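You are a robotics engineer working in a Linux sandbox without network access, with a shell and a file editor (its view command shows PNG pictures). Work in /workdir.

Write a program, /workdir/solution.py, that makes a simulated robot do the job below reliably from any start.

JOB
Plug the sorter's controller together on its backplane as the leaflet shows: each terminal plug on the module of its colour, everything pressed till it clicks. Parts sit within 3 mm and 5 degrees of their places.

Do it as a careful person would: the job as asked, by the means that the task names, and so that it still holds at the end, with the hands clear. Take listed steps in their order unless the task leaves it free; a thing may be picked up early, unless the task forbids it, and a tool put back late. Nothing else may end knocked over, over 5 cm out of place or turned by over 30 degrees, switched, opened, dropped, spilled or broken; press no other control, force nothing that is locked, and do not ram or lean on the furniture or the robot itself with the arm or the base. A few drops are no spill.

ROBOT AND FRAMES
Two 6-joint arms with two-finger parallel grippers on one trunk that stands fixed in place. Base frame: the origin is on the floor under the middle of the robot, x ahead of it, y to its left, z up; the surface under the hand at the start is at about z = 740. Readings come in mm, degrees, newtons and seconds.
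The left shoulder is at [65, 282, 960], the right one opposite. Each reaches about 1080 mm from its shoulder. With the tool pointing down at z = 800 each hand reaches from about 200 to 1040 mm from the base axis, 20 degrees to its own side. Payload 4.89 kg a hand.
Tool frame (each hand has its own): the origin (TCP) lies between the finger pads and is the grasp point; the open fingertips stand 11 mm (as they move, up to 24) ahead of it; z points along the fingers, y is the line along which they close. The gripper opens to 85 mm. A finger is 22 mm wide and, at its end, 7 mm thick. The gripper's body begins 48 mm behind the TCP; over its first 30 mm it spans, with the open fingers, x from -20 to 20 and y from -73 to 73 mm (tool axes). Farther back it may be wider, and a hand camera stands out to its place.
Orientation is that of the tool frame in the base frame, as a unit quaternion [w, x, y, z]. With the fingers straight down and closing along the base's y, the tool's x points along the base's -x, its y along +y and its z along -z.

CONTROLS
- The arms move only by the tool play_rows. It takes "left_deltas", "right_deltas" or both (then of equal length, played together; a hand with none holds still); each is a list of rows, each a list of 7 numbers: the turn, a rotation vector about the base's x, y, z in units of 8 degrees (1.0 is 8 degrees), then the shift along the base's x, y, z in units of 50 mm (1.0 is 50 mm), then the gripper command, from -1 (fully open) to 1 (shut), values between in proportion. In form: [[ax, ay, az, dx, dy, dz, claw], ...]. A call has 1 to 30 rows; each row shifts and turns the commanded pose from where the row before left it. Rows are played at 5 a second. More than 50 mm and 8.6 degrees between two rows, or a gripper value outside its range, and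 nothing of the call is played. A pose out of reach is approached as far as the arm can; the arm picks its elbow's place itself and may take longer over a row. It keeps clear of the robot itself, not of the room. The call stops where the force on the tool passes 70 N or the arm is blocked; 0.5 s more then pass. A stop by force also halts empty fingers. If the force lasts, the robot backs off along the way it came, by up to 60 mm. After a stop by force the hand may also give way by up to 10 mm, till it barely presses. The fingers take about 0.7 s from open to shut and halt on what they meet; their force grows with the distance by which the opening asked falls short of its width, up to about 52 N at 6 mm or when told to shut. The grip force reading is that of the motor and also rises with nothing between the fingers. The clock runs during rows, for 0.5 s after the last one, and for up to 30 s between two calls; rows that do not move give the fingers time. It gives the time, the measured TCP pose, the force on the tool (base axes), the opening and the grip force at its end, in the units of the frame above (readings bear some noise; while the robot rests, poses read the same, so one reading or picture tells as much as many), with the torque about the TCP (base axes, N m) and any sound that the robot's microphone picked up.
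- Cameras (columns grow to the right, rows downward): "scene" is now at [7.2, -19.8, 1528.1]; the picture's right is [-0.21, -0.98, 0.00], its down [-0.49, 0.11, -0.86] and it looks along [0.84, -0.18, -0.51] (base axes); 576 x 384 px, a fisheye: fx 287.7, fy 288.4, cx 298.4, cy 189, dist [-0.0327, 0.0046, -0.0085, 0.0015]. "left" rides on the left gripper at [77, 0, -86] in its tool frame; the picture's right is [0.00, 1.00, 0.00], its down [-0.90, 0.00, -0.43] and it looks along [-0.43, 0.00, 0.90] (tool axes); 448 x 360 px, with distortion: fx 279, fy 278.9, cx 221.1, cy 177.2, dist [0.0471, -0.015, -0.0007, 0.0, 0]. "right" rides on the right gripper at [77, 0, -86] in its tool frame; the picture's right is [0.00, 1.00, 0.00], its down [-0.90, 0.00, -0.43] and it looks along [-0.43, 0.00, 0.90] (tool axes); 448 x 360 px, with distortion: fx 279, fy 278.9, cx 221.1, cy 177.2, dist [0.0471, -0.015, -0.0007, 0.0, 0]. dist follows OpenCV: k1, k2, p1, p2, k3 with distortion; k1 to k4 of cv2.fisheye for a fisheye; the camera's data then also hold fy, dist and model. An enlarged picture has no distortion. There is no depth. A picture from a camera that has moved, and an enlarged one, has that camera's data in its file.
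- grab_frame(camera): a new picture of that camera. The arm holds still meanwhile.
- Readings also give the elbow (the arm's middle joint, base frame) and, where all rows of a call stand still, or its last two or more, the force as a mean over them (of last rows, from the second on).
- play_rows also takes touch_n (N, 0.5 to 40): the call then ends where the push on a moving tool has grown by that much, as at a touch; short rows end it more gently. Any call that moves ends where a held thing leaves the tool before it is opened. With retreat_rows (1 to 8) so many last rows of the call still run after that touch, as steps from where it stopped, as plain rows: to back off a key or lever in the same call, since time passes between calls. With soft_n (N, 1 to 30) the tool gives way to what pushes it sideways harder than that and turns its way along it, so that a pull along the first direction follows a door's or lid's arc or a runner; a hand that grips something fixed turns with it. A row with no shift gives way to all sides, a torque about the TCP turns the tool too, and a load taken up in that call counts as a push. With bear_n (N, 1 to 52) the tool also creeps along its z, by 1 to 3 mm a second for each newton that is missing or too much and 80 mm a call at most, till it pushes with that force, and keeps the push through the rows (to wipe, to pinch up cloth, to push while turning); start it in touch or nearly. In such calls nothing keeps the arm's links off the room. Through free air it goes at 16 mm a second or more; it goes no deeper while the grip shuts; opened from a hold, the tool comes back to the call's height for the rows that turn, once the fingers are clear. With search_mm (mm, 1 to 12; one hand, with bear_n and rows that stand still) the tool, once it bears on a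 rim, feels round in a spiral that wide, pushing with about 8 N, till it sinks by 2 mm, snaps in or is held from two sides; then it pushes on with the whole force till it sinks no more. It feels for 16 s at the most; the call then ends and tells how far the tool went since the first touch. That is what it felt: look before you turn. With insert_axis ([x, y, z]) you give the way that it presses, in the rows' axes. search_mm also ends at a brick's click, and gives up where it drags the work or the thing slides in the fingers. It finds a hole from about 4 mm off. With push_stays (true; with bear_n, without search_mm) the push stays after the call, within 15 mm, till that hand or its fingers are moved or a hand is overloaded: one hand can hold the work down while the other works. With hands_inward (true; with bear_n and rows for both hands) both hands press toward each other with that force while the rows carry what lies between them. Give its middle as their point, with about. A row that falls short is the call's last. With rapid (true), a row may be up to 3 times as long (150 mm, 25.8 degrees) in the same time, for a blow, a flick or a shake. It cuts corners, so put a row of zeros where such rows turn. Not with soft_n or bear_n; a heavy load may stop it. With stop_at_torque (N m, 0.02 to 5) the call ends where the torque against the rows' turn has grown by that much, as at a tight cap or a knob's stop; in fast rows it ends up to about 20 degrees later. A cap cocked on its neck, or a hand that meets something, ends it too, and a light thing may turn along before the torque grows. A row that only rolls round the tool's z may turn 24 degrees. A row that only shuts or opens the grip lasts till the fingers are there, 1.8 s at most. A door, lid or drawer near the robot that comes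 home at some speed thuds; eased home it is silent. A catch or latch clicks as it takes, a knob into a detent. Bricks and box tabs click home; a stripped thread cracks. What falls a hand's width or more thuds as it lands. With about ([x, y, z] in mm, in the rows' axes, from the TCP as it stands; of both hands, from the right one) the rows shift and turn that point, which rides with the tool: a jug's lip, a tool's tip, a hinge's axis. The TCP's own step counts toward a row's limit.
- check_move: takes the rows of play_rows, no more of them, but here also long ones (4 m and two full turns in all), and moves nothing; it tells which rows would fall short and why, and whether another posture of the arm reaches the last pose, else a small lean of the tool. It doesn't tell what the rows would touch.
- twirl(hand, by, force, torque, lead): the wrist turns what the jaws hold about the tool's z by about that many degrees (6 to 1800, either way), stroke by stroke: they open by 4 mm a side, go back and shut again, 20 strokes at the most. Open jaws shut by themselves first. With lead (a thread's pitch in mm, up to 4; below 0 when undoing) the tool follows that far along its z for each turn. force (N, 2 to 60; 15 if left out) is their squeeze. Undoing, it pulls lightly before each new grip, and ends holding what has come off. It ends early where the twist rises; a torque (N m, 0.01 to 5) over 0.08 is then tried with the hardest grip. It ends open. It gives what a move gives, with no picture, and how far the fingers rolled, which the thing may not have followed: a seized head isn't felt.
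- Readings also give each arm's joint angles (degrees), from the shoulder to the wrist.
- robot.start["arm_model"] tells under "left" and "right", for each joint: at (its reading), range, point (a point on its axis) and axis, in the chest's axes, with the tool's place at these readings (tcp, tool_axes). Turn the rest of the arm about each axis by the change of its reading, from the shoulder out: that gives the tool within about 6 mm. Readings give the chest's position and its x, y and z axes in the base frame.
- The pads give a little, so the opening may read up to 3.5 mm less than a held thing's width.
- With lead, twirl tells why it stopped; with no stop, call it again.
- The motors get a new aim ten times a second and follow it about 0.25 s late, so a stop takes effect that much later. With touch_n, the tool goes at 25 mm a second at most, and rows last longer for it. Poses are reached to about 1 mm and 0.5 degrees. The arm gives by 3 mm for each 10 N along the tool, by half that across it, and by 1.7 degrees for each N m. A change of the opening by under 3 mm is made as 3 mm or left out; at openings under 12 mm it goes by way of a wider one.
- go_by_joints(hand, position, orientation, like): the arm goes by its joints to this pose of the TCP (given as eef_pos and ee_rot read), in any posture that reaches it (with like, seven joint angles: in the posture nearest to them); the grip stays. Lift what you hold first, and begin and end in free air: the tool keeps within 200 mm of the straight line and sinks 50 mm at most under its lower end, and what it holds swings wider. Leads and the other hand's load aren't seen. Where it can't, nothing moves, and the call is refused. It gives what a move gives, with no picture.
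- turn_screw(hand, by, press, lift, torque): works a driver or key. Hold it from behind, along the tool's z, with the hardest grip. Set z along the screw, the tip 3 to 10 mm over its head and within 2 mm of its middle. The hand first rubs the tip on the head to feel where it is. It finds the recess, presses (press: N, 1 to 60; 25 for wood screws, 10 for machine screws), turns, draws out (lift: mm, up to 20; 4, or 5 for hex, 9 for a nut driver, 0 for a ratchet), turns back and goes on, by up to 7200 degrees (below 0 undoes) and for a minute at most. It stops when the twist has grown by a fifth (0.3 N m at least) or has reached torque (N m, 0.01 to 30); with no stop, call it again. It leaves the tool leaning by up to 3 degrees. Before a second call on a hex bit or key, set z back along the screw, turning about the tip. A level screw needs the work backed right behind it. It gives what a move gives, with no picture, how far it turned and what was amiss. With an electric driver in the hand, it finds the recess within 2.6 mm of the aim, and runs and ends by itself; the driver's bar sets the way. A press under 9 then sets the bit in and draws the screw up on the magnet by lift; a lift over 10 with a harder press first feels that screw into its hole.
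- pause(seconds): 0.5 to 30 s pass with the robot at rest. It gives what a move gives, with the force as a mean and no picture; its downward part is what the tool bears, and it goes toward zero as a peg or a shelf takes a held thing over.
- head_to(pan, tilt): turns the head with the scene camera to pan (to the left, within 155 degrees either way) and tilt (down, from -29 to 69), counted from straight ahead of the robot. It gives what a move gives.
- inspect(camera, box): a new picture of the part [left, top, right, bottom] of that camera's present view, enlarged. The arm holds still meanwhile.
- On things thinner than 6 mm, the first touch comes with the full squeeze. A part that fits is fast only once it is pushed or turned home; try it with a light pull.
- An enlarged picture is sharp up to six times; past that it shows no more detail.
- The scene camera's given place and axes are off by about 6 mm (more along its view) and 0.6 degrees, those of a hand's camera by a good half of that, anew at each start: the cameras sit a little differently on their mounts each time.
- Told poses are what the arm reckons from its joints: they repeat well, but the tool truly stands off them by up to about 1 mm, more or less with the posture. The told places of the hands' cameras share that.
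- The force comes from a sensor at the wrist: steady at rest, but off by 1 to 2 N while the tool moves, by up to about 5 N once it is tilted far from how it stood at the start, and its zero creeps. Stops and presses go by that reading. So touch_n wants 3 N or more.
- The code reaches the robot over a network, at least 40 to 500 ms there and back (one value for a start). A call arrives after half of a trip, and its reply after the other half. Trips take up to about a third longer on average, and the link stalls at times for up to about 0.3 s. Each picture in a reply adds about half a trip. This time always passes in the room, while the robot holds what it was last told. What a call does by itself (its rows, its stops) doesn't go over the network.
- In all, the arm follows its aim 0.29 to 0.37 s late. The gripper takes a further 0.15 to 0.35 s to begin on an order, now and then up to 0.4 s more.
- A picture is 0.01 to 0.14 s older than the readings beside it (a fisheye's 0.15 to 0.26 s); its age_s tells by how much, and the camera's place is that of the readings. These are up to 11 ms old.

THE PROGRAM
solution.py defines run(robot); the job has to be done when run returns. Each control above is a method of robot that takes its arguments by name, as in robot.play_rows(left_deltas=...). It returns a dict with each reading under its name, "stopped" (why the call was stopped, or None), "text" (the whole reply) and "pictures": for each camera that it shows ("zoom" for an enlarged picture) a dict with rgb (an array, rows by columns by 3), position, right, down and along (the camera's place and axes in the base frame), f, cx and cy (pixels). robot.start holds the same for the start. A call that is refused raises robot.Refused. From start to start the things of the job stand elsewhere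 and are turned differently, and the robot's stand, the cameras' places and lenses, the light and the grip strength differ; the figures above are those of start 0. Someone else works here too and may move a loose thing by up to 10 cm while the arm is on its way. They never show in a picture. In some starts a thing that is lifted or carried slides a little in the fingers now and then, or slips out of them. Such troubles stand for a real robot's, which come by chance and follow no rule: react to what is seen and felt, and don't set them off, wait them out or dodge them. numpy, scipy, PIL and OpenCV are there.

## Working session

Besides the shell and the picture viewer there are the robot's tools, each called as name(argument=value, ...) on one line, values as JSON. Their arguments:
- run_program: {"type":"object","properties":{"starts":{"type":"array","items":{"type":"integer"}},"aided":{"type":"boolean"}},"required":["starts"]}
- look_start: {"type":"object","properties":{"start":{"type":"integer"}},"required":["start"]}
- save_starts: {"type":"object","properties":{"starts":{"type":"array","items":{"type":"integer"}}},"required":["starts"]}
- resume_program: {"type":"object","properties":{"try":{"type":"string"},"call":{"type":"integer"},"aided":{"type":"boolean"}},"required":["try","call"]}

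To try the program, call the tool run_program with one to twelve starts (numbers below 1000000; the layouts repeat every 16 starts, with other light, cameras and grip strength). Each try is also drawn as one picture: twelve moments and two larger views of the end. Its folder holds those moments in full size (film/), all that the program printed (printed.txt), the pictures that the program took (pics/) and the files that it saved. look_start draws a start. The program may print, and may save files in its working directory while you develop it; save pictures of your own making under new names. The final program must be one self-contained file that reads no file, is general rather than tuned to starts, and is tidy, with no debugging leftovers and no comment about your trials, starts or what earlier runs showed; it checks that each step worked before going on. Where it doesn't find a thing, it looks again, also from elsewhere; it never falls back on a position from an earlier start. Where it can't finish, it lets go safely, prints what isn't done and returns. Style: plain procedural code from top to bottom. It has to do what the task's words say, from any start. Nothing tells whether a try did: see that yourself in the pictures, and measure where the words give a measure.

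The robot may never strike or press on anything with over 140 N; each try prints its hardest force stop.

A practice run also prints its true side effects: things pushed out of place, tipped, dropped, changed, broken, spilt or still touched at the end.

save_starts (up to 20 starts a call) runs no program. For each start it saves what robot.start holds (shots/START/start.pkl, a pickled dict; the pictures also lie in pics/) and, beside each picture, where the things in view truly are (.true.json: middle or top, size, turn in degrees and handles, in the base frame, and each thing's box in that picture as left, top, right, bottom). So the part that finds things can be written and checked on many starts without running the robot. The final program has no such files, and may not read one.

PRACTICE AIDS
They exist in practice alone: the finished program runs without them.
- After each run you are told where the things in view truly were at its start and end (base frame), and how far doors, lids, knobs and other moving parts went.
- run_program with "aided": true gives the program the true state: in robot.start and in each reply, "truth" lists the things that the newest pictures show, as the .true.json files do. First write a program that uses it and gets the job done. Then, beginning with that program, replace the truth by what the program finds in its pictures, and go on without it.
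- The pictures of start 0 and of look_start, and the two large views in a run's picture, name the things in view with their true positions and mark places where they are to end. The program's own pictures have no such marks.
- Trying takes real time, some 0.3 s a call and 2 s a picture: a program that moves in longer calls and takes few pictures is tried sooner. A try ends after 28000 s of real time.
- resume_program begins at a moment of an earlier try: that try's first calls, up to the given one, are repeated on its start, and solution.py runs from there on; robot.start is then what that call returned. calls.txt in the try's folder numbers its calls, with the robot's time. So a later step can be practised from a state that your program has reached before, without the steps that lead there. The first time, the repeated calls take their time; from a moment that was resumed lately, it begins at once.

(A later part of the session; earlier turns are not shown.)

View /workdir/pics/m1.png

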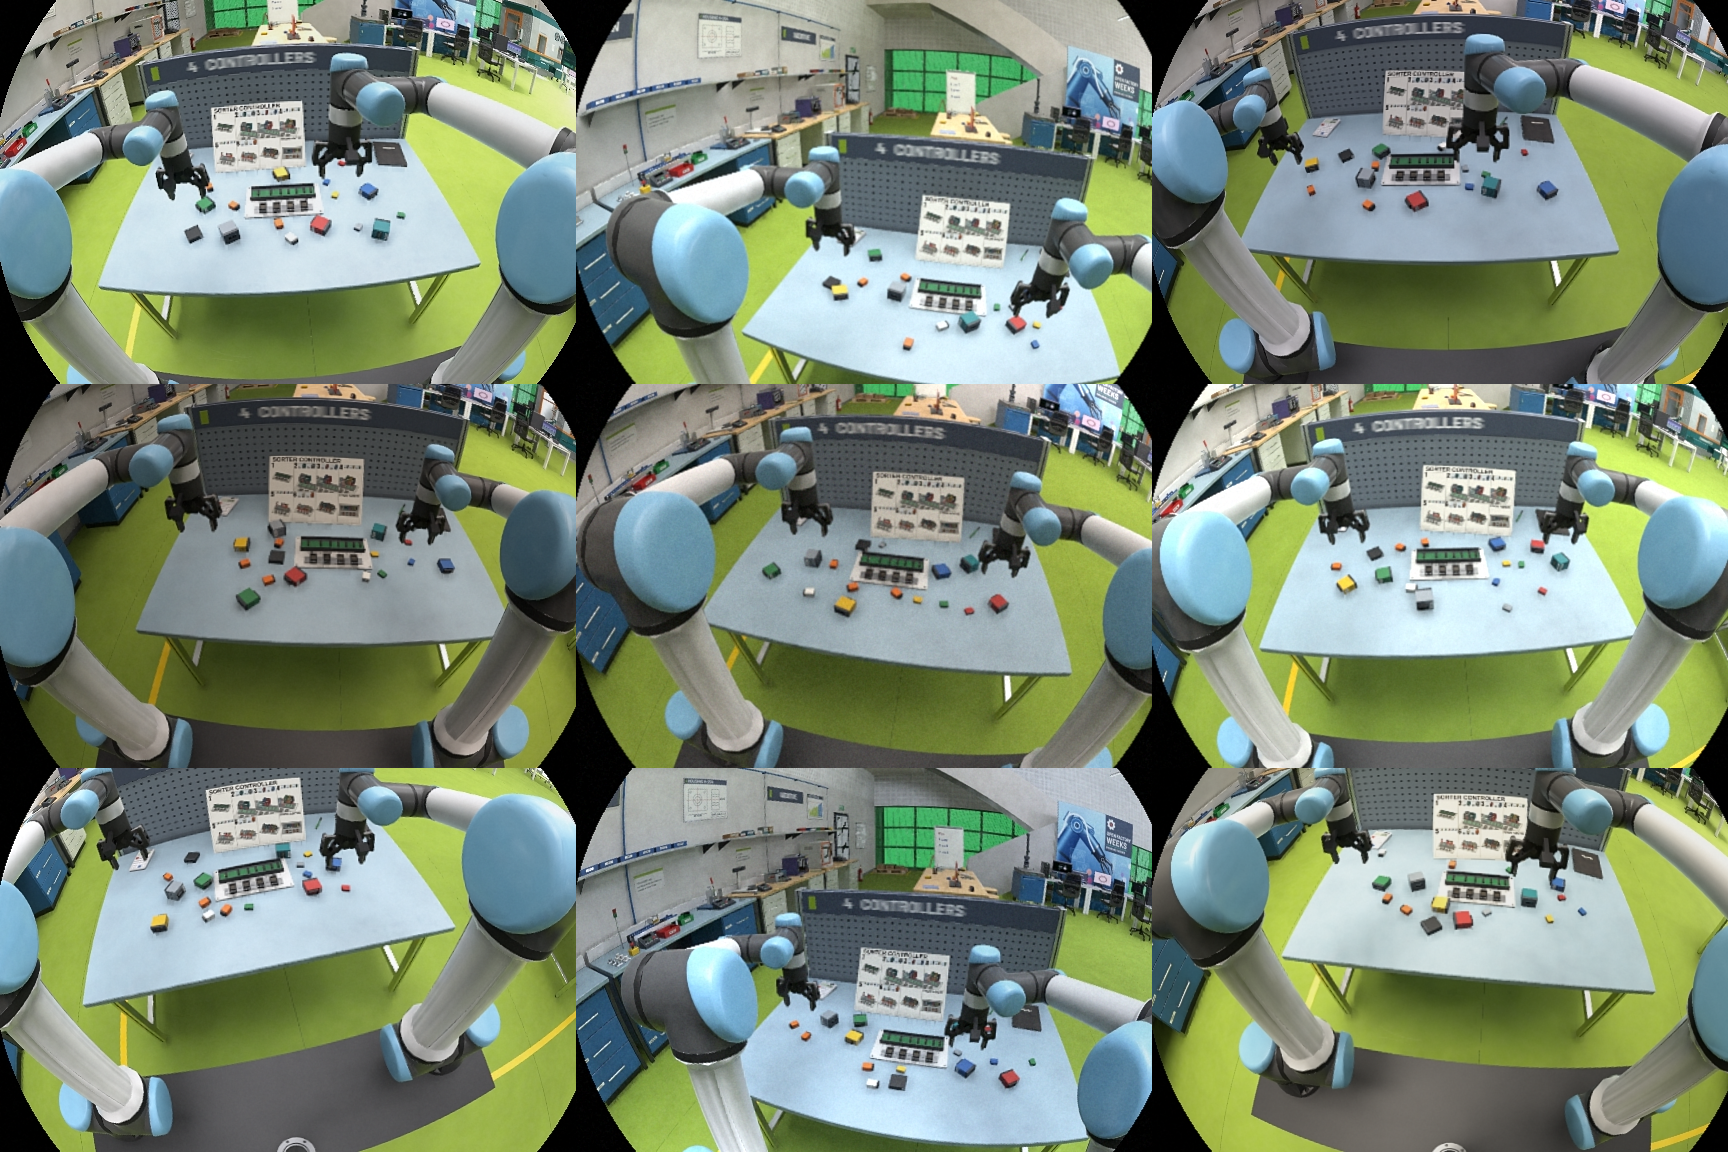

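```bash
cd /workdir; cat > solution.py <<'EOF'
import numpy as np, pickle
def run(robot):
    out=[]
    r=robot.inspect(camera="scene", box=[196,150,298,226]); print(r['text']); out.append(r)
    for k,v in r['pictures'].items(): print(k,{a:(b if a!='rgb' else b.shape) for a,b in v.items()})
    r=robot.inspect(camera="scene", box=[198,152,248,190])
    r=robot.inspect(camera="scene", box=[243,152,294,190])
    r=robot.inspect(camera="scene", box=[198,188,248,226])
    r=robot.inspect(camera="scene", box=[243,186,296,224])
    r=robot.inspect(camera="scene", box=[190,228,284,284])
    r=robot.inspect(camera="right", box=[210,300,448,360])
    r=robot.inspect(camera="right", box=[60,40,160,120])
    r=robot.inspect(camera="right", box=[320,50,400,140])
    r=robot.inspect(camera="left", box=[190,200,340,350])
    r=robot.inspect(camera="left", box=[100,120,270,250])
    for k,v in r['pictures'].items(): print(k,{a:(b if a!='rgb' else b.shape) for a,b in v.items()})
EOF
```

```text
(no output)
```

run_program(starts=[0])

```text
start 0: the program ran to its end; ended at 3 s after 11 calls; force stops 0; side effects: none; picture: runs/003_start0/film.png
truly, at the start (base frame, mm): grey power module middle [962.0, 335.0, 765.0], turned 24.0 degrees; teal processor module middle [620.0, -160.0, 763.0], turned 81.0 degrees; blue input module middle [941.0, -408.0, 755.0], turned -85.0 degrees; red output module middle [618.0, -374.0, 755.0], turned -88.0 degrees; green analogue module middle [1004.0, 454.0, 755.0], turned -121.0 degrees; yellow safety module middle [848.0, 323.0, 755.0], turned -151.0 degrees; black bus end module middle [833.0, 438.0, 750.0], turned -56.0 degrees; grey terminal plug middle [1003.0, -273.0, 747.0], turned -12.0 degrees;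 blue terminal plug middle [614.0, -16.0, 747.0], turned 150.0 degrees; red terminal plug middle [913.0, -295.0, 747.0], turned -17.0 degrees; green terminal plug middle [793.0, -289.0, 747.0], turned -57.0 degrees; yellow terminal plug middle [684.0, -27.0, 747.0], turned 28.0 degrees; orange relay middle [774.0, 237.0, 751.0], turned 150.0 degrees; white timer relay middle [671.0, 175.0, 751.0], turned -20.0 degrees; orange relay middle [764.0, 344.0, 751.0], turned 11.0 degrees; orange relay middle [652.0, 333.0, 751.0], turned -169.0 degrees
truly, at the end (base frame, mm): grey power module middle [962.0, 335.0, 765.0], turned 24.0 degrees; teal processor module middle [620.0, -160.0, 763.0], turned 81.0 degrees; blue input module middle [941.0, -408.0, 755.0], turned -85.0 degrees; red output module middle [618.0, -374.0, 755.0], turned -88.0 degrees; green analogue module middle [1004.0, 454.0, 755.0], turned -121.0 degrees; yellow safety module middle [848.0, 323.0, 755.0], turned -151.0 degrees; black bus end module middle [833.0, 438.0, 750.0], turned -56.0 degrees; grey terminal plug middle [1003.0, -273.0, 747.0], turned -12.0 degrees; blue terminal plug middle [614.0, -16.0, 747.0], turned 150.0 degrees; red terminal plug middle [913.0, -295.0, 747.0], turned -17.0 degrees; green terminal plug middle [793.0, -289.0, 747.0], turned -57.0 degrees; yellow terminal plug middle [684.0, -27.0, 747.0], turned 28.0 degrees; orange relay middle [774.0, 237.0, 751.0], turned 150.0 degrees; white timer relay middle [671.0, 175.0, 751.0], turned -20.0 degrees; orange relay middle [764.0, 344.0, 751.0], turned 11.0 degrees; orange relay middle [652.0, 333.0, 751.0], turned -169.0 degrees
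5.34 times; it has an f, cx and cy of its own
zoom {'position': array([   7.2,  -19.8, 1528.1]), 'right': array([-0.2078, -0.9782,  0.    ]), 'down': array([-0.4941,  0.105 , -0.863 ]), 'along': array([ 0.8442, -0.1794, -0.5052]), 'f': 1536.8, 'cx': 578.0, 'cy': 293.6, 'age_s': 0.22, 'rgb': (576, 576, 3)}
zoom {'position': array([ 517.2,  306.7, 1133.2]), 'right': array([ 8.e-04,  1.e+00, -2.e-04]), 'down': array([ 9.021e-01, -6.000e-04,  4.315e-01]), 'along': array([ 4.315e-01, -5.000e-04, -9.021e-01]), 'f': 740.1, 'cx': 318.5, 'cy': 158.5, 'age_s': 0.018, 'rgb': (358, 448, 3)}
```

```bash
cd /workdir; ls runs/003_start0 runs/003_start0/*; cat runs/003_start0/printed.txt; cat runs/003_start0/calls.txt
cat > mont.py <<'EOF'
import sys
from PIL import Image, ImageDraw
def mont(files,out,cols=3,scale=1.0):
    ims=[Image.open(f).convert('RGB') for f in files]
    ims=[i.resize((int(i.width*scale),int(i.height*scale)),Image.LANCZOS) for i in ims]
    w=max(i.width for i in ims);h=max(i.height for i in ims)
    rows=(len(ims)+cols-1)//cols
    W=Image.new('RGB',(w*cols,h*rows))
    d=ImageDraw.Draw(W)
    for k,i in enumerate(ims):
        W.paste(i,(w*(k%cols),h*(k//cols)))
        d.text((w*(k%cols)+3,h*(k//cols)+3),files[k].split('/')[-1][:-4],fill=(255,0,255))
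    W.save(out)
if __name__=='__main__':
    mont(sys.argv[4:],sys.argv[1],int(sys.argv[2]),float(sys.argv[3]))
EOF
python3 mont.py pics/m1.png 3 1 $(ls runs/003_start0/pics/*zoom.png | head -6); python3 mont.py pics/m2.png 3 1 $(ls runs/003_start0/pics/*zoom.png | tail -5)
```

```text
runs/003_start0/calls.txt
runs/003_start0/film.png
runs/003_start0/printed.txt
runs/003_start0/solution.py

runs/003_start0:
calls.txt
film
film.png
pics
printed.txt
solution.py

runs/003_start0/film:
00_0s.png
01_0s.png
02_0s.png
03_0s.png
04_0s.png
05_0s.png
06_3s.png
07_3s.png
08_3s.png
09_3s.png
10_3s.png
11_3s.png

runs/003_start0/pics:
000_left.json
000_left.png
000_right.json
000_right.png
000_scene.json
000_scene.png
001_zoom.json
001_zoom.png
002_zoom.json
002_zoom.png
003_zoom.json
003_zoom.png
004_zoom.json
004_zoom.png
005_zoom.json
005_zoom.png
006_zoom.json
006_zoom.png
007_zoom.json
007_zoom.png
008_zoom.json
008_zoom.png
009_zoom.json
009_zoom.png
010_zoom.json
010_zoom.png
011_zoom.json
011_zoom.png
5.34 times; it has an f, cx and cy of its own
zoom {'position': array([   7.2,  -19.8, 1528.1]), 'right': array([-0.2078, -0.9782,  0.    ]), 'down': array([-0.4941,  0.105 , -0.863 ]), 'along': array([ 0.8442, -0.1794, -0.5052]), 'f': 1536.8, 'cx': 578.0, 'cy': 293.6, 'age_s': 0.22, 'rgb': (576, 576, 3)}
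zoom {'position': array([ 517.2,  306.7, 1133.2]), 'right': array([ 8.e-04,  1.e+00, -2.e-04]), 'down': array([ 9.021e-01, -6.000e-04,  4.315e-01]), 'along': array([ 4.315e-01, -5.000e-04, -9.021e-01]), 'f': 740.1, 'cx': 318.5, 'cy': 158.5, 'age_s': 0.018, 'rgb': (358, 448, 3)}
1 0.1 s inspect
2 0.3 s inspect
3 0.6 s inspect
4 0.9 s inspect
5 1.1 s inspect
6 1.6 s inspect
7 1.8 s inspect
8 2.0 s inspect
9 2.3 s inspect
10 2.6 s inspect
11 2.8 s inspect
```

View /workdir/pics/m1.png

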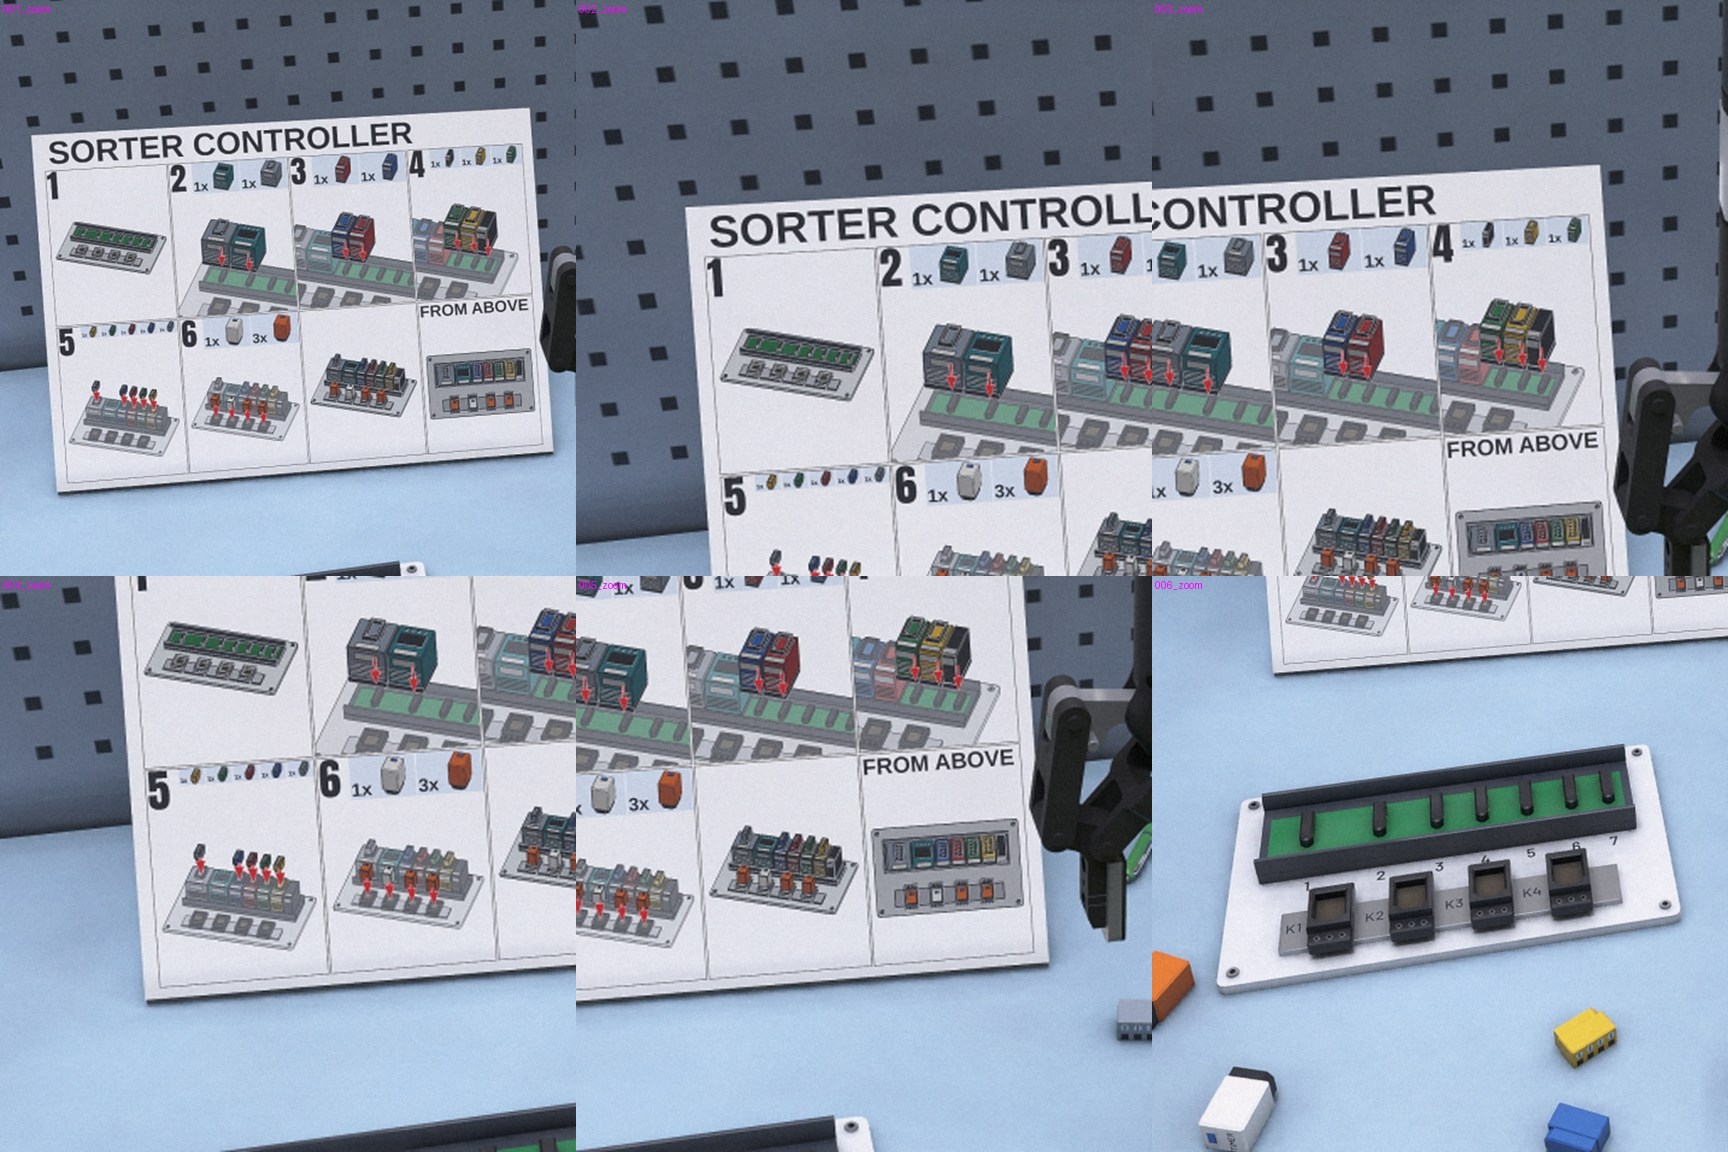

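View /workdir/pics/m2.png

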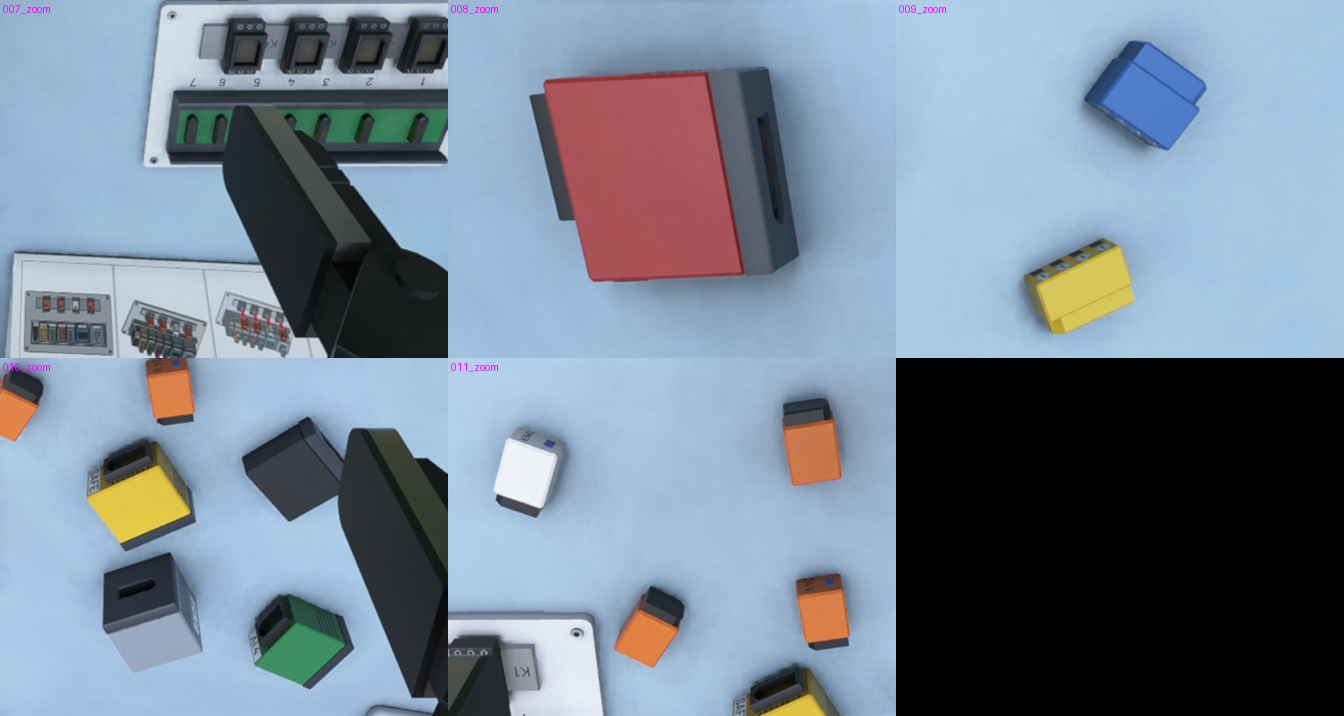

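View /workdir/runs/003_start0/film.png

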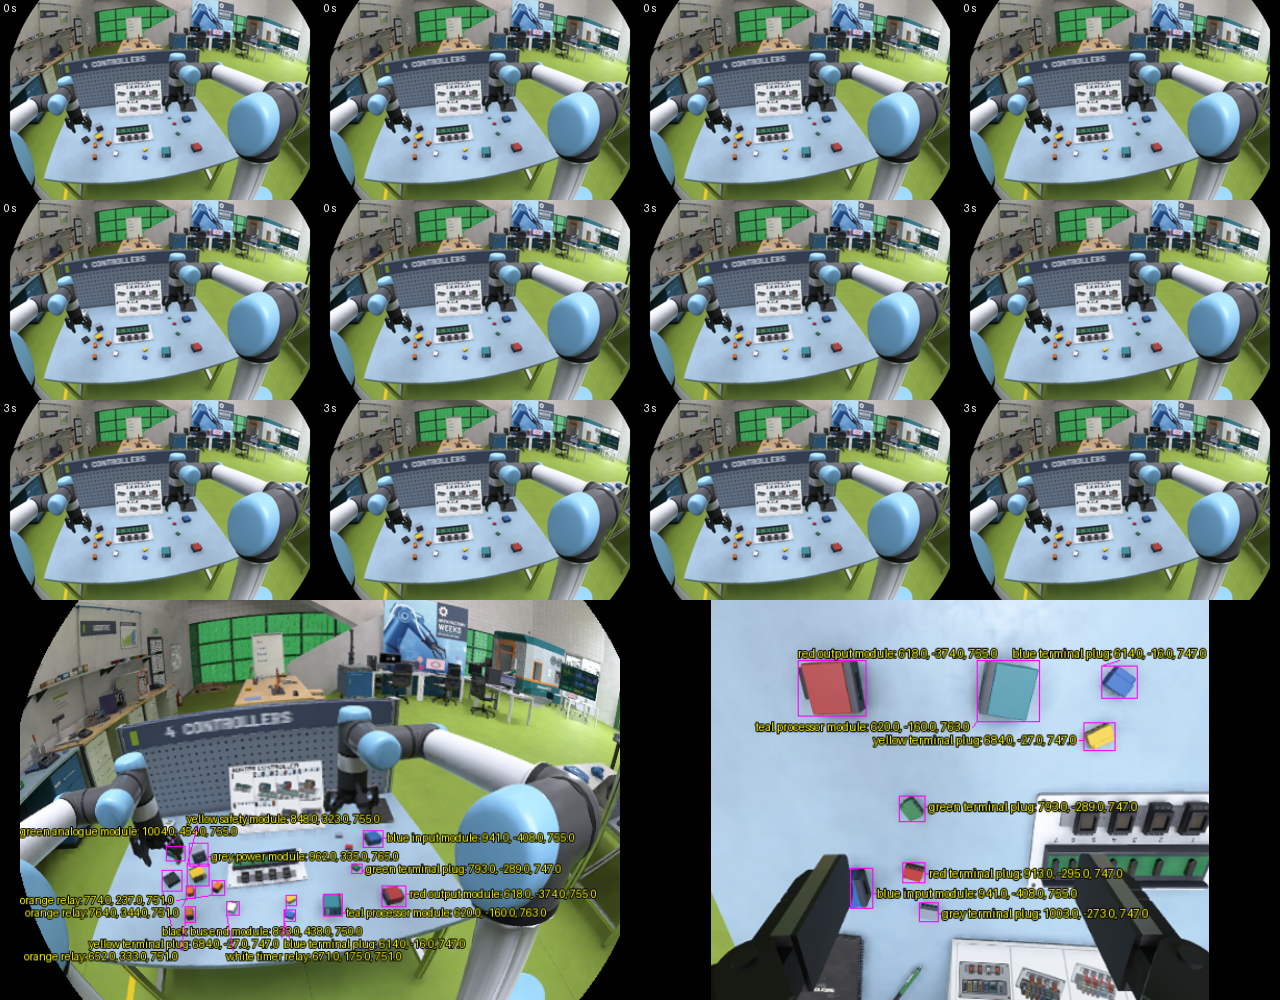

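```bash
cd /workdir; cat > solution.py <<'EOF'
import numpy as np, cv2
def run(robot):
    p=robot.start['pictures']['scene']
    im=p['rgb']
    # rough leaflet location
    def proj(P):
        d=np.array(P)-p['position']; c=np.array([d@p['right'],d@p['down'],d@p['along']])
        r=np.hypot(c[0],c[1]); th=np.arctan2(r,c[2]); k=p['dist']
        t=th*(1+k[0]*th**2+k[1]*th**4+k[2]*th**6+k[3]*th**8)
        return p['cx']+p['f']*t*c[0]/r,p['cy']+p['fy']*t*c[1]/r
    L=np.array([560,480,1050])-np.array(robot.start['left_eef_pos'])
    R=np.array([560,-480,1050])-np.array(robot.start['right_eef_pos'])
    n=12
    r=robot.play_rows(left_deltas=[[0,0,0,*(L/50/n),-1]]*n,right_deltas=[[0,0,0,*(R/50/n),-1]]*n)
    print(r['text']); print(r.keys(), r['pictures'].keys())
    u,v=proj([1080,0,800])
    robot.inspect(camera="scene", box=[int(u-70),max(0,int(v-70)),int(u+70),int(v+70)])
EOF
```

```text
(no output)
```

run_program(starts=[1,2,3])

```text
start 1: the program ran to its end; ended at 3 s after 2 calls; force stops 0; side effects: none; picture: runs/004_start1/film.png
truly, at the start (base frame, mm): grey power module middle [688.0, 198.0, 765.0], turned 28.0 degrees; teal processor module middle [652.0, -340.0, 763.0], turned 158.0 degrees; blue input module middle [872.0, -348.0, 755.0], turned 35.0 degrees; red output module middle [703.0, -126.0, 755.0], turned 56.0 degrees; green analogue module middle [842.0, 315.0, 755.0], turned 133.0 degrees; yellow safety module middle [1016.0, 5.0, 755.0], turned 108.0 degrees; black bus end module middle [694.0, 337.0, 750.0], turned -154.0 degrees; grey terminal plug middle [687.0, -265.0, 747.0], turned 54.0 degrees; blue terminal plug middle [954.0, -187.0, 747.0], turned 63.0 degrees; red terminal plug middle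 [1085.0, -277.0, 747.0], turned 136.0 degrees; green terminal plug middle [727.0, -448.0, 747.0], turned -22.0 degrees; yellow terminal plug middle [868.0, -210.0, 747.0], turned 63.0 degrees; orange relay middle [958.0, 317.0, 751.0], turned -154.0 degrees; white timer relay middle [651.0, -22.0, 751.0], turned -139.0 degrees; orange relay middle [833.0, 194.0, 751.0], turned -126.0 degrees; orange relay middle [728.0, 21.0, 751.0], turned 16.0 degrees
truly, at the end (base frame, mm): grey power module middle [688.0, 198.0, 765.0], turned 28.0 degrees; teal processor module middle [652.0, -340.0, 763.0], turned 158.0 degrees; blue input module middle [872.0, -348.0, 755.0], turned 35.0 degrees; red output module middle [703.0, -126.0, 755.0], turned 56.0 degrees; green analogue module middle [842.0, 315.0, 755.0], turned 133.0 degrees; yellow safety module middle [1016.0, 5.0, 755.0], turned 108.0 degrees; black bus end module middle [694.0, 337.0, 750.0], turned -154.0 degrees; grey terminal plug middle [687.0, -265.0, 747.0], turned 54.0 degrees; blue terminal plug middle [954.0, -187.0, 747.0], turned 63.0 degrees; red terminal plug middle [1085.0, -277.0, 747.0], turned 136.0 degrees; green terminal plug middle [727.0, -448.0, 747.0], turned -22.0 degrees; yellow terminal plug middle [868.0, -210.0, 747.0], turned 63.0 degrees; orange relay middle [958.0, 317.0, 751.0], turned -154.0 degrees; white timer relay middle [651.0, -22.0, 751.0], turned -139.0 degrees; orange relay middle [833.0, 194.0, 751.0], turned -126.0 degrees; orange relay middle [728.0, 21.0, 751.0], turned 16.0 degrees
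t: 3.1
left_eef_pos: [559.9, 479.8, 1049.8]
left_ee_rot: [0.001, 0.0, 1.0, -0.001]
left_force: [0.3, -0.2, -0.2]
left_wrist_torque: [0.03, 0.03, -0.01]
left_width: 85.1
left_grip_force: 0.1
left_joint angles: [-22.3, 0.6, 0.0, 103.2, 103.8, 89.9, -22.4]
left_elbow: [67.0, 414.9, 1384.9]
right_eef_pos: [559.5, -480.9, 1050.3]
right_ee_rot: [-0.001, 0.0, 1.0, 0.002]
right_force: [0.0, 0.1, 0.0]
right_wrist_torque: [-0.02, 0.02, 0.01]
right_width: 85.1
right_grip_force: 0.0
right_joint angles: [-22.5, 0.6, 0.0, 103.0, 103.5, 89.8, -22.4]
right_elbow: [67.0, -415.0, 1385.0]
left joints allow a turn about the tool's z of: [150.0, -190.0]
right joints allow a turn about the tool's z of: [190.0, -150.0]
chest position: [-0.0, -0.1, 960.0]
chest axes: [[1.0, 0.0, 0.0], [0.0, 1.0, 0.0], [0.0, 0.0, 1.0]]
head pan, tilt: [-4.3, 40.4]
dict_keys(['stopped', 'text', 't', 'left_eef_pos', 'left_ee_rot', 'left_force', 'left_wrist_torque', 'left_width', 'left_grip_force', 'left_joint angles', 'left_elbow', 'right_eef_pos', 'right_ee_rot', 'right_force', 'right_wrist_torque', 'right_width', 'right_grip_force', 'right_joint angles', 'right_elbow', "left joints allow a turn about the tool's z of", "right joints allow a turn about the tool's z of", 'chest position', 'chest axes', 'head pan, tilt', 'pictures']) dict_keys([])

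start 2: the program ran to its end; ended at 4 s after 2 calls; force stops 0; side effects: none; picture: runs/004_start2/film.png
truly, at the start (base frame, mm): grey power module middle [831.0, 158.0, 765.0], turned -10.0 degrees; teal processor module middle [715.0, -130.0, 763.0], turned 34.0 degrees; blue input module middle [917.0, -382.0, 755.0], turned 72.0 degrees; red output module middle [726.0, -316.0, 755.0], turned -56.0 degrees; green analogue module middle [1062.0, 311.0, 755.0], turned 24.0 degrees; yellow safety module middle [775.0, 376.0, 755.0], turned 29.0 degrees; black bus end module middle [821.0, 430.0, 750.0], turned -108.0 degrees; grey terminal plug middle [826.0, -314.0, 747.0], turned -65.0 degrees; blue terminal plug middle [632.0, -383.0, 747.0], turned 111.0 degrees; green terminal plug middle [819.0, -245.0, 747.0], turned -96.0 degrees; yellow terminal plug middle [728.0, -405.0, 747.0], turned 157.0 degrees; orange relay middle [589.0, 70.0, 751.0], turned 175.0 degrees; white timer relay middle [692.0, -36.0, 751.0], turned -57.0 degrees; orange relay middle [861.0, 309.0, 751.0], turned 154.0 degrees; orange relay middle [936.0, 141.0, 751.0], turned -119.0 degrees
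truly, at the end (base frame, mm): grey power module middle [831.0, 158.0, 765.0], turned -10.0 degrees; teal processor module middle [715.0, -130.0, 763.0], turned 34.0 degrees; blue input module middle [917.0, -382.0, 755.0], turned 72.0 degrees; red output module middle [726.0, -316.0, 755.0], turned -56.0 degrees; green analogue module middle [1062.0, 311.0, 755.0], turned 24.0 degrees; yellow safety module middle [775.0, 376.0, 755.0], turned 29.0 degrees; black bus end module middle [821.0, 430.0, 750.0], turned -108.0 degrees; grey terminal plug middle [826.0, -314.0, 747.0], turned -65.0 degrees; blue terminal plug middle [632.0, -383.0, 747.0], turned 111.0 degrees; red terminal plug middle [831.0, -527.0, 747.0], turned -69.0 degrees; green terminal plug middle [819.0, -245.0, 747.0], turned -96.0 degrees; yellow terminal plug middle [728.0, -405.0, 747.0], turned 157.0 degrees; orange relay middle [589.0, 70.0, 751.0], turned 175.0 degrees; white timer relay middle [692.0, -36.0, 751.0], turned -57.0 degrees; orange relay middle [861.0, 309.0, 751.0], turned 154.0 degrees; orange relay middle [936.0, 141.0, 751.0], turned -119.0 degrees
t: 3.1
left_eef_pos: [560.0, 480.4, 1049.7]
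left_ee_rot: [0.001, -0.001, 1.0, -0.001]
left_force: [0.3, 0.5, 0.1]
left_wrist_torque: [-0.05, 0.04, 0.01]
left_width: 85.2
left_grip_force: 0.1
left_joint angles: [-22.4, 0.6, 0.0, 103.2, 103.8, 89.9, -22.3]
left_elbow: [67.0, 415.1, 1385.0]
right_eef_pos: [560.2, -480.3, 1050.9]
right_ee_rot: [0.001, -0.001, 1.0, 0.0]
right_force: [-0.9, -0.4, 0.8]
right_wrist_torque: [0.06, -0.13, 0.01]
right_width: 85.2
right_grip_force: 0.0
right_joint angles: [-22.3, 0.6, 0.0, 103.0, 103.6, 90.0, -22.4]
right_elbow: [67.0, -415.2, 1385.1]
left joints allow a turn about the tool's z of: [150.0, -190.0]
right joints allow a turn about the tool's z of: [190.0, -150.0]
chest position: [0.1, -0.2, 959.9]
chest axes: [[1.0, 0.0, 0.0], [0.0, 1.0, 0.0], [0.0, 0.0, 1.0]]
head pan, tilt: [15.1, 23.0]
dict_keys(['stopped', 'text', 't', 'left_eef_pos', 'left_ee_rot', 'left_force', 'left_wrist_torque', 'left_width', 'left_grip_force', 'left_joint angles', 'left_elbow', 'right_eef_pos', 'right_ee_rot', 'right_force', 'right_wrist_torque', 'right_width', 'right_grip_force', 'right_joint angles', 'right_elbow', "left joints allow a turn about the tool's z of", "right joints allow a turn about the tool's z of", 'chest position', 'chest axes', 'head pan, tilt', 'pictures']) dict_keys([])

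start 3: the program ran to its end; ended at 4 s after 2 calls; force stops 0; side effects: none; picture: runs/004_start3/film.png
truly, at the start (base frame, mm): grey power module middle [788.0, 306.0, 765.0], turned -102.0 degrees; teal processor module middle [739.0, -161.0, 763.0], turned 67.0 degrees; blue input module middle [732.0, -375.0, 755.0], turned 28.0 degrees; red output module middle [678.0, 106.0, 755.0], turned 122.0 degrees; green analogue module middle [969.0, 283.0, 755.0], turned 49.0 degrees; yellow safety module middle [891.0, 587.0, 755.0], turned 19.0 degrees; black bus end module middle [950.0, 439.0, 750.0], turned -148.0 degrees; grey terminal plug middle [857.0, -72.0, 747.0], turned 99.0 degrees; blue terminal plug middle [756.0, -82.0, 747.0], turned 169.0 degrees; green terminal plug middle [820.0, -150.0, 747.0], turned 155.0 degrees; yellow terminal plug middle [1012.0, -147.0, 747.0], turned 114.0 degrees; orange relay middle [740.0, 537.0, 751.0], turned 33.0 degrees; white timer relay middle [994.0, 18.0, 751.0], turned 137.0 degrees; orange relay middle [871.0, 288.0, 751.0], turned -174.0 degrees; orange relay middle [662.0, 275.0, 751.0], turned -121.0 degrees
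truly, at the end (base frame, mm): grey power module middle [788.0, 306.0, 765.0], turned -102.0 degrees; teal processor module middle [739.0, -161.0, 763.0], turned 67.0 degrees; blue input module middle [732.0, -375.0, 755.0], turned 28.0 degrees; red output module middle [678.0, 106.0, 755.0], turned 122.0 degrees; green analogue module middle [969.0, 283.0, 755.0], turned 49.0 degrees; yellow safety module middle [891.0, 587.0, 755.0], turned 19.0 degrees; black bus end module middle [950.0, 439.0, 750.0], turned -148.0 degrees; grey terminal plug middle [857.0, -72.0, 747.0], turned 99.0 degrees; blue terminal plug middle [756.0, -82.0, 747.0], turned 169.0 degrees; red terminal plug middle [963.0, -335.0, 747.0], turned -80.0 degrees; green terminal plug middle [820.0, -150.0, 747.0], turned 155.0 degrees; yellow terminal plug middle [1012.0, -147.0, 747.0], turned 114.0 degrees; orange relay middle [740.0, 537.0, 751.0], turned 33.0 degrees; white timer relay middle [994.0, 18.0, 751.0], turned 137.0 degrees; orange relay middle [871.0, 288.0, 751.0], turned -174.0 degrees; orange relay middle [662.0, 275.0, 751.0], turned -121.0 degrees
t: 3.3
left_eef_pos: [560.0, 480.3, 1050.7]
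left_ee_rot: [0.0, 0.0, 1.0, 0.0]
left_force: [0.8, -0.1, 0.2]
left_wrist_torque: [0.03, 0.12, -0.01]
left_width: 85.2
left_grip_force: 0.0
left_joint angles: [-22.3, 0.6, 0.0, 103.0, 103.7, 90.0, -22.4]
left_elbow: [67.0, 414.9, 1385.0]
right_eef_pos: [560.3, -480.3, 1051.1]
right_ee_rot: [0.0, 0.0, 1.0, 0.001]
right_force: [-0.2, 0.4, 0.2]
right_wrist_torque: [-0.06, -0.02, 0.0]
right_width: 85.2
right_grip_force: 0.0
right_joint angles: [-22.3, 0.6, 0.0, 102.9, 103.5, 89.9, -22.3]
right_elbow: [67.1, -415.0, 1385.0]
left joints allow a turn about the tool's z of: [150.0, -190.0]
right joints allow a turn about the tool's z of: [190.0, -150.0]
chest position: [-0.1, 0.0, 960.1]
chest axes: [[1.0, -0.0001, 0.0], [0.0001, 1.0, 0.0], [0.0, 0.0, 1.0]]
head pan, tilt: [-0.6, 45.5]
dict_keys(['stopped', 'text', 't', 'left_eef_pos', 'left_ee_rot', 'left_force', 'left_wrist_torque', 'left_width', 'left_grip_force', 'left_joint angles', 'left_elbow', 'right_eef_pos', 'right_ee_rot', 'right_force', 'right_wrist_torque', 'right_width', 'right_grip_force', 'right_joint angles', 'right_elbow', "left joints allow a turn about the tool's z of", "right joints allow a turn about the tool's z of", 'chest position', 'chest axes', 'head pan, tilt', 'pictures']) dict_keys([])
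```

```bash
cd /workdir; python3 mont.py pics/m1.png 3 1 runs/00[4-6]*/pics/*zoom.png; ls runs runs/004*/pics
```

```text
runs:
002_start1
003_start0
004_start1
004_start2
004_start3

runs/004_start1/pics:
000_left.json
000_left.png
000_right.json
000_right.png
000_scene.json
000_scene.png
002_zoom.json
002_zoom.png

runs/004_start2/pics:
000_left.json
000_left.png
000_right.json
000_right.png
000_scene.json
000_scene.png
002_zoom.json
002_zoom.png

runs/004_start3/pics:
000_left.json
000_left.png
000_right.json
000_right.png
000_scene.json
000_scene.png
002_zoom.json
002_zoom.png
```

View /workdir/pics/m1.png

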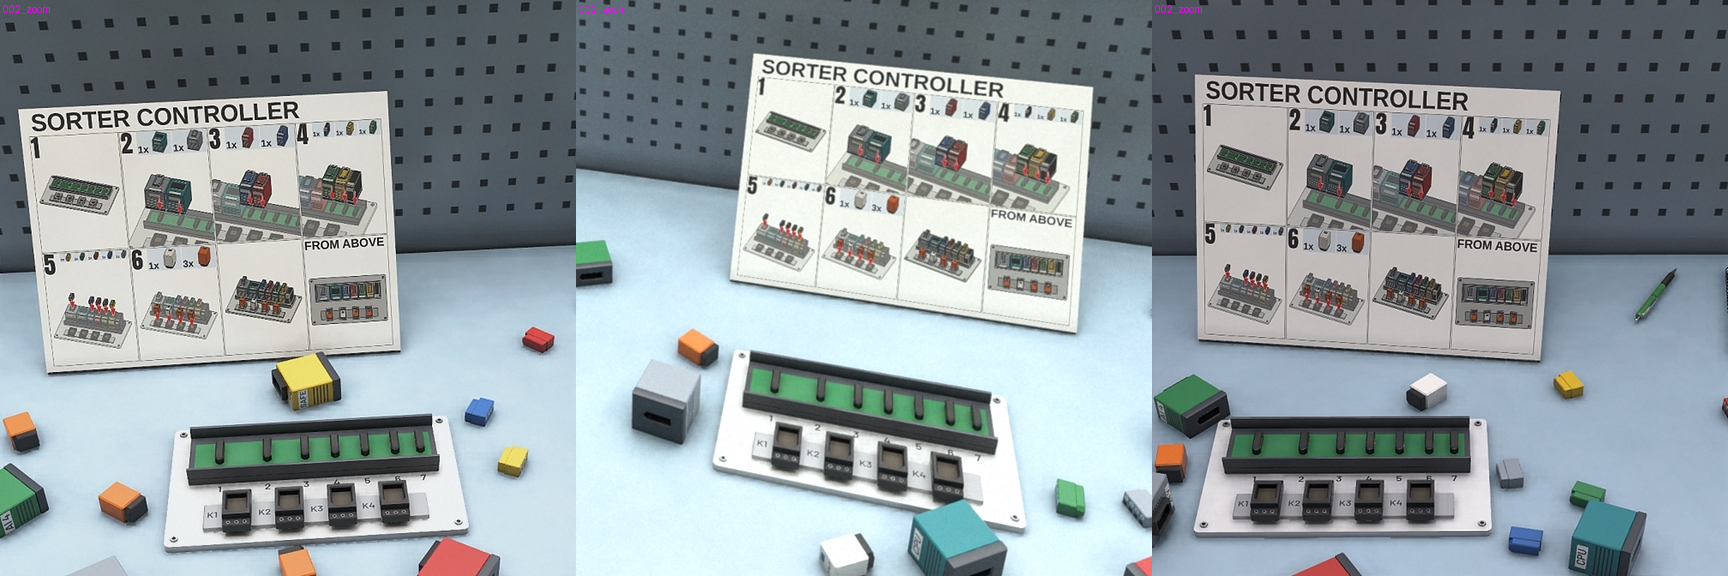

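```bash
mkdir -p /workdir/dev; cd /workdir; cat > dev/lib0.py <<'EOF'
import numpy as np, cv2, pickle
from scipy.spatial.transform import Rotation as Rot
def rv(v): return Rot.from_rotvec(np.radians(np.asarray(v,float))).as_matrix()
DOWN=np.diag([-1.,1,-1])
S={}
LOG=[]
def pose(h):
    r=S['r']; q=r[h+'_ee_rot']
    return np.array(r[h+'_eef_pos'],float),Rot.from_quat([q[1],q[2],q[3],q[0]]).as_matrix()
def go(robot,h,p,R,g=-1,step=35,astep=7,still=2,**kw):
    p0,R0=pose(h)
    d=np.array(p,float)-p0; w=np.degrees(Rot.from_matrix(R@R0.T).as_rotvec())
    n=int(max(1,np.ceil(np.linalg.norm(d)/step),np.ceil(np.linalg.norm(w)/astep)))
    rows=[[*(w/n/8),*(d/n/50),g]]*n+[[0,0,0,0,0,0,g]]*still
    rows=[[float(x) for x in r] for r in rows]
    for i in range(0,len(rows),30):
        S['r']=robot.play_rows(**{h+'_deltas':rows[i:i+30]},**kw)
        if S['r']['stopped']: print('stopped',S['r']['stopped']); break
    p1,R1=pose(h)
    return np.round(p1-p,1),np.round(np.degrees(Rot.from_matrix(R1@R.T).as_rotvec()),2)
CAMP=np.array([77,0,-86.]); a=np.arcsin(0.4315)
CAMR=np.array([[0,1,0],[-np.cos(a),0,-np.sin(a)],[-np.sin(a),0,np.cos(a)]]).T
def shot(robot,h,P,rad,tag):
    p,R=pose(h); c=(R@CAMR).T@(np.array(P)-p-R@CAMP)
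    k=robot.start['pictures'][h]
    u=k['cx']+k['f']*c[0]/c[2]; v=k['cy']+k['f']*c[1]/c[2]; r=max(30,k['f']*rad/c[2])
    box=[max(0,u-r*1.244),max(0,v-r),min(448,u+r*1.244),min(360,v+r)]
    r=robot.inspect(camera=h,box=[int(round(b)) for b in box])
    LOG.append(dict(tag=tag,hand=h,pic=r['pictures']['zoom'],p=p,R=R,box=box,reply={k:v for k,v in r.items() if k!='pictures'}))
def view(robot,h,P,dist,az,off,rad,tag,g=-1):
    """camera looks at P from dist, ray leaning off deg from vertical toward azimuth az"""
    ray_t=15.0
    tilt=off-ray_t
    R=rv([0,0,az])@rv([0,-tilt,0])@DOWN
    d=rv([0,0,az])@np.array([np.sin(np.radians(off)),0,-np.cos(np.radians(off))])
    p=np.array(P)-d*dist-R@CAMP
    e=go(robot,h,p,R,g)
    shot(robot,h,P,rad,tag)
    return e
EOF
python3 - <<'EOF'
import pickle,numpy as np,json
c=json.load(open('/workdir/runs/003_start0/pics/006_zoom.json'));print(c)
def bp(u,v,z):
    d=np.array(c['along'])+np.array(c['right'])*(u-c['cx'])/c['f']+np.array(c['down'])*(v-c['cy'])/c['f']
    p=np.array(c['position']);return (p+d*(z-p[2])/d[2]).round(0)
for u,v in [(1253,805),(1637,752),(1666,904),(1232,972)]: print(bp(u-1152,v-576,748))
for u,v in [(1273,672),(1727,637)]: print(bp(u-1152,v-576,740))
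EOF
cat dev/lib0.py > solution.py; cat >> solution.py <<'EOF'
def run(robot):
    S['r']=robot.start
    go(robot,'left',[560,480,1050],DOWN)
    B=np.array([838,58,755.])
    for az in (0,80,0,-80):
        print(view(robot,'right',B,330,az,12,130 if az==0 else 165,'plate'))
    print(LOG[-1]['reply'])
    for name,P,rad in [('red',[618,-374,755],50),('teal',[620,-160,763],55),('yplug',[684,-27,747],22)]:
        for az in (-135,-45,45,135):
            print(view(robot,'right',P,230,az,-35,rad,name))
        view(robot,'right',P,230,0,0,rad,name)
    go(robot,'right',[560,-480,1050],DOWN)
    for name,P,rad in [('white',[671,175,751],28),('orange',[652,333,751],28)]:
        for az in (-150,-60,30,120):
            view(robot,'left',P,230,az,-35,rad,name)
        view(robot,'left',P,230,0,0,rad,name)
    go(robot,'left',[650,100,1050],rv([0,0,90])@DOWN)
    r=robot.head_to(pan=5,tilt=40); print(r['pictures'].keys())
    robot.grab_frame(camera='scene')
    robot.inspect(camera='scene',box=[200,80,350,230])
    pickle.dump(LOG,open('log.pkl','wb'))
EOF
```

```text
{'position': [7.2, -19.8, 1528.1], 'right': [-0.2078, -0.9782, 0.0], 'down': [-0.4941, 0.105, -0.863], 'along': [0.8442, -0.1794, -0.5052], 'f': 1576.3, 'cx': 655.1, 'cy': -106.2, 'age_s': 0.204}
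[927. 192. 748.]
[927. -85. 748.]
[770. -86. 748.]
[770. 191. 748.]
[1096.  192.  740.]
[1067. -176.  740.]
```

run_program(starts=[0])

```text
start 0: the program ran to its end; ended at 120 s after 64 calls; force stops 0; side effects: none; picture: runs/005_start0/film.png
truly, at the start (base frame, mm): grey power module middle [962.0, 335.0, 765.0], turned 24.0 degrees; teal processor module middle [620.0, -160.0, 763.0], turned 81.0 degrees; blue input module middle [941.0, -408.0, 755.0], turned -85.0 degrees; red output module middle [618.0, -374.0, 755.0], turned -88.0 degrees; green analogue module middle [1004.0, 454.0, 755.0], turned -121.0 degrees; yellow safety module middle [848.0, 323.0, 755.0], turned -151.0 degrees; black bus end module middle [833.0, 438.0, 750.0], turned -56.0 degrees; grey terminal plug middle [1003.0, -273.0, 747.0], turned -12.0 degrees; blue terminal plug middle [614.0, -16.0, 747.0], turned 150.0 degrees; red terminal plug middle [913.0, -295.0, 747.0], turned -17.0 degrees; green terminal plug middle [793.0, -289.0, 747.0], turned -57.0 degrees; yellow terminal plug middle [684.0, -27.0, 747.0], turned 28.0 degrees; orange relay middle [774.0, 237.0, 751.0], turned 150.0 degrees; white timer relay middle [671.0, 175.0, 751.0], turned -20.0 degrees; orange relay middle [764.0, 344.0, 751.0], turned 11.0 degrees; orange relay middle [652.0, 333.0, 751.0], turned -169.0 degrees
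truly, at the end (base frame, mm): grey power module middle [962.0, 335.0, 765.0], turned 24.0 degrees; teal processor module middle [620.0, -160.0, 763.0], turned 81.0 degrees; blue input module middle [941.0, -408.0, 755.0], turned -85.0 degrees; red output module middle [618.0, -374.0, 755.0], turned -88.0 degrees; green analogue module middle [1004.0, 454.0, 755.0], turned -121.0 degrees; yellow safety module middle [848.0, 323.0, 755.0], turned -151.0 degrees; black bus end module middle [833.0, 438.0, 750.0], turned -56.0 degrees; grey terminal plug middle [1003.0, -273.0, 747.0], turned -12.0 degrees; blue terminal plug middle [614.0, -16.0, 747.0], turned 150.0 degrees; red terminal plug middle [913.0, -295.0, 747.0], turned -17.0 degrees; green terminal plug middle [793.0, -289.0, 747.0], turned -57.0 degrees; yellow terminal plug middle [684.0, -27.0, 747.0], turned 28.0 degrees; orange relay middle [774.0, 237.0, 751.0], turned 150.0 degrees; white timer relay middle [671.0, 175.0, 751.0], turned -20.0 degrees; orange relay middle [764.0, 344.0, 751.0], turned 11.0 degrees; orange relay middle [652.0, 333.0, 751.0], turned -169.0 degrees
(array([-31.7, -45.2,  14.5]), array([-0.23, -0.82, -0.11]))
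(array([-28.3, -45.9,  12.6]), array([  0.88,  -0.57, -73.47]))
(array([-31.4, -40.8,  11.7]), array([ 0.4 , -1.05,  6.53]))
(array([-26. , -33.7,   9.5]), array([-0.51, -1.21, 76.43]))
{'stopped': None, 'text': '1.35 times; it has an f, cx and cy of its own', '1.35 times; it has an f, cx and cy of its own': ''}
(array([-0.2,  0.4,  1.3]), array([ 0.17,  0.16, -0.14]))
(array([ 0.1,  0.5, -0.8]), array([0.19, 0.  , 0.02]))
(array([ 0.7, -0.6,  0.9]), array([ 0.23, -0.21,  0.1 ]))
(array([ 0.1, -0.5, -0.4]), array([-0.2 , -0.16, -0.1 ]))
(array([ 0.1, -1.2, -0.2]), array([ 0.09, -0.04, -0.06]))
(array([-0.1,  0.3, -0.4]), array([ 0.18, -0.28, -0.02]))
(array([ -0.2, -56.5,  -0.7]), array([  0.23,  -0.21, -30.86]))
(array([-0.7, -1.2, -0.9]), array([ 0.06, -0.22,  0.17]))
(array([-1.3, -0.8, -0.8]), array([ 0.46,  0.  , -0.05]))
(array([0.8, 0.3, 0.8]), array([ 0.  , -0.31, -0.09]))
(array([  -1.4, -136.5,    0.3]), array([  0.5 ,  -0.46, -75.71]))
(array([ 159.7, -136.3,    0.4]), array([ 9.200e-01,  8.000e-02, -1.648e+02]))
dict_keys([])
```

```bash
cd /workdir; ls runs/005_start0; tail -3 runs/005_start0/calls.txt; F=($(ls runs/005_start0/pics/*zoom.png)); python3 mont.py pics/m1.png 4 1 ${F[@]:0:16}; python3 mont.py pics/m2.png 4 1 ${F[@]:16:13}; echo ${F[-1]}
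```

```text
calls.txt
film
film.png
log.pkl
pics
printed.txt
solution.py
62 119.0 s head_to
63 119.2 s grab_frame
64 119.4 s inspect
runs/005_start0/pics/081_zoom.png
```

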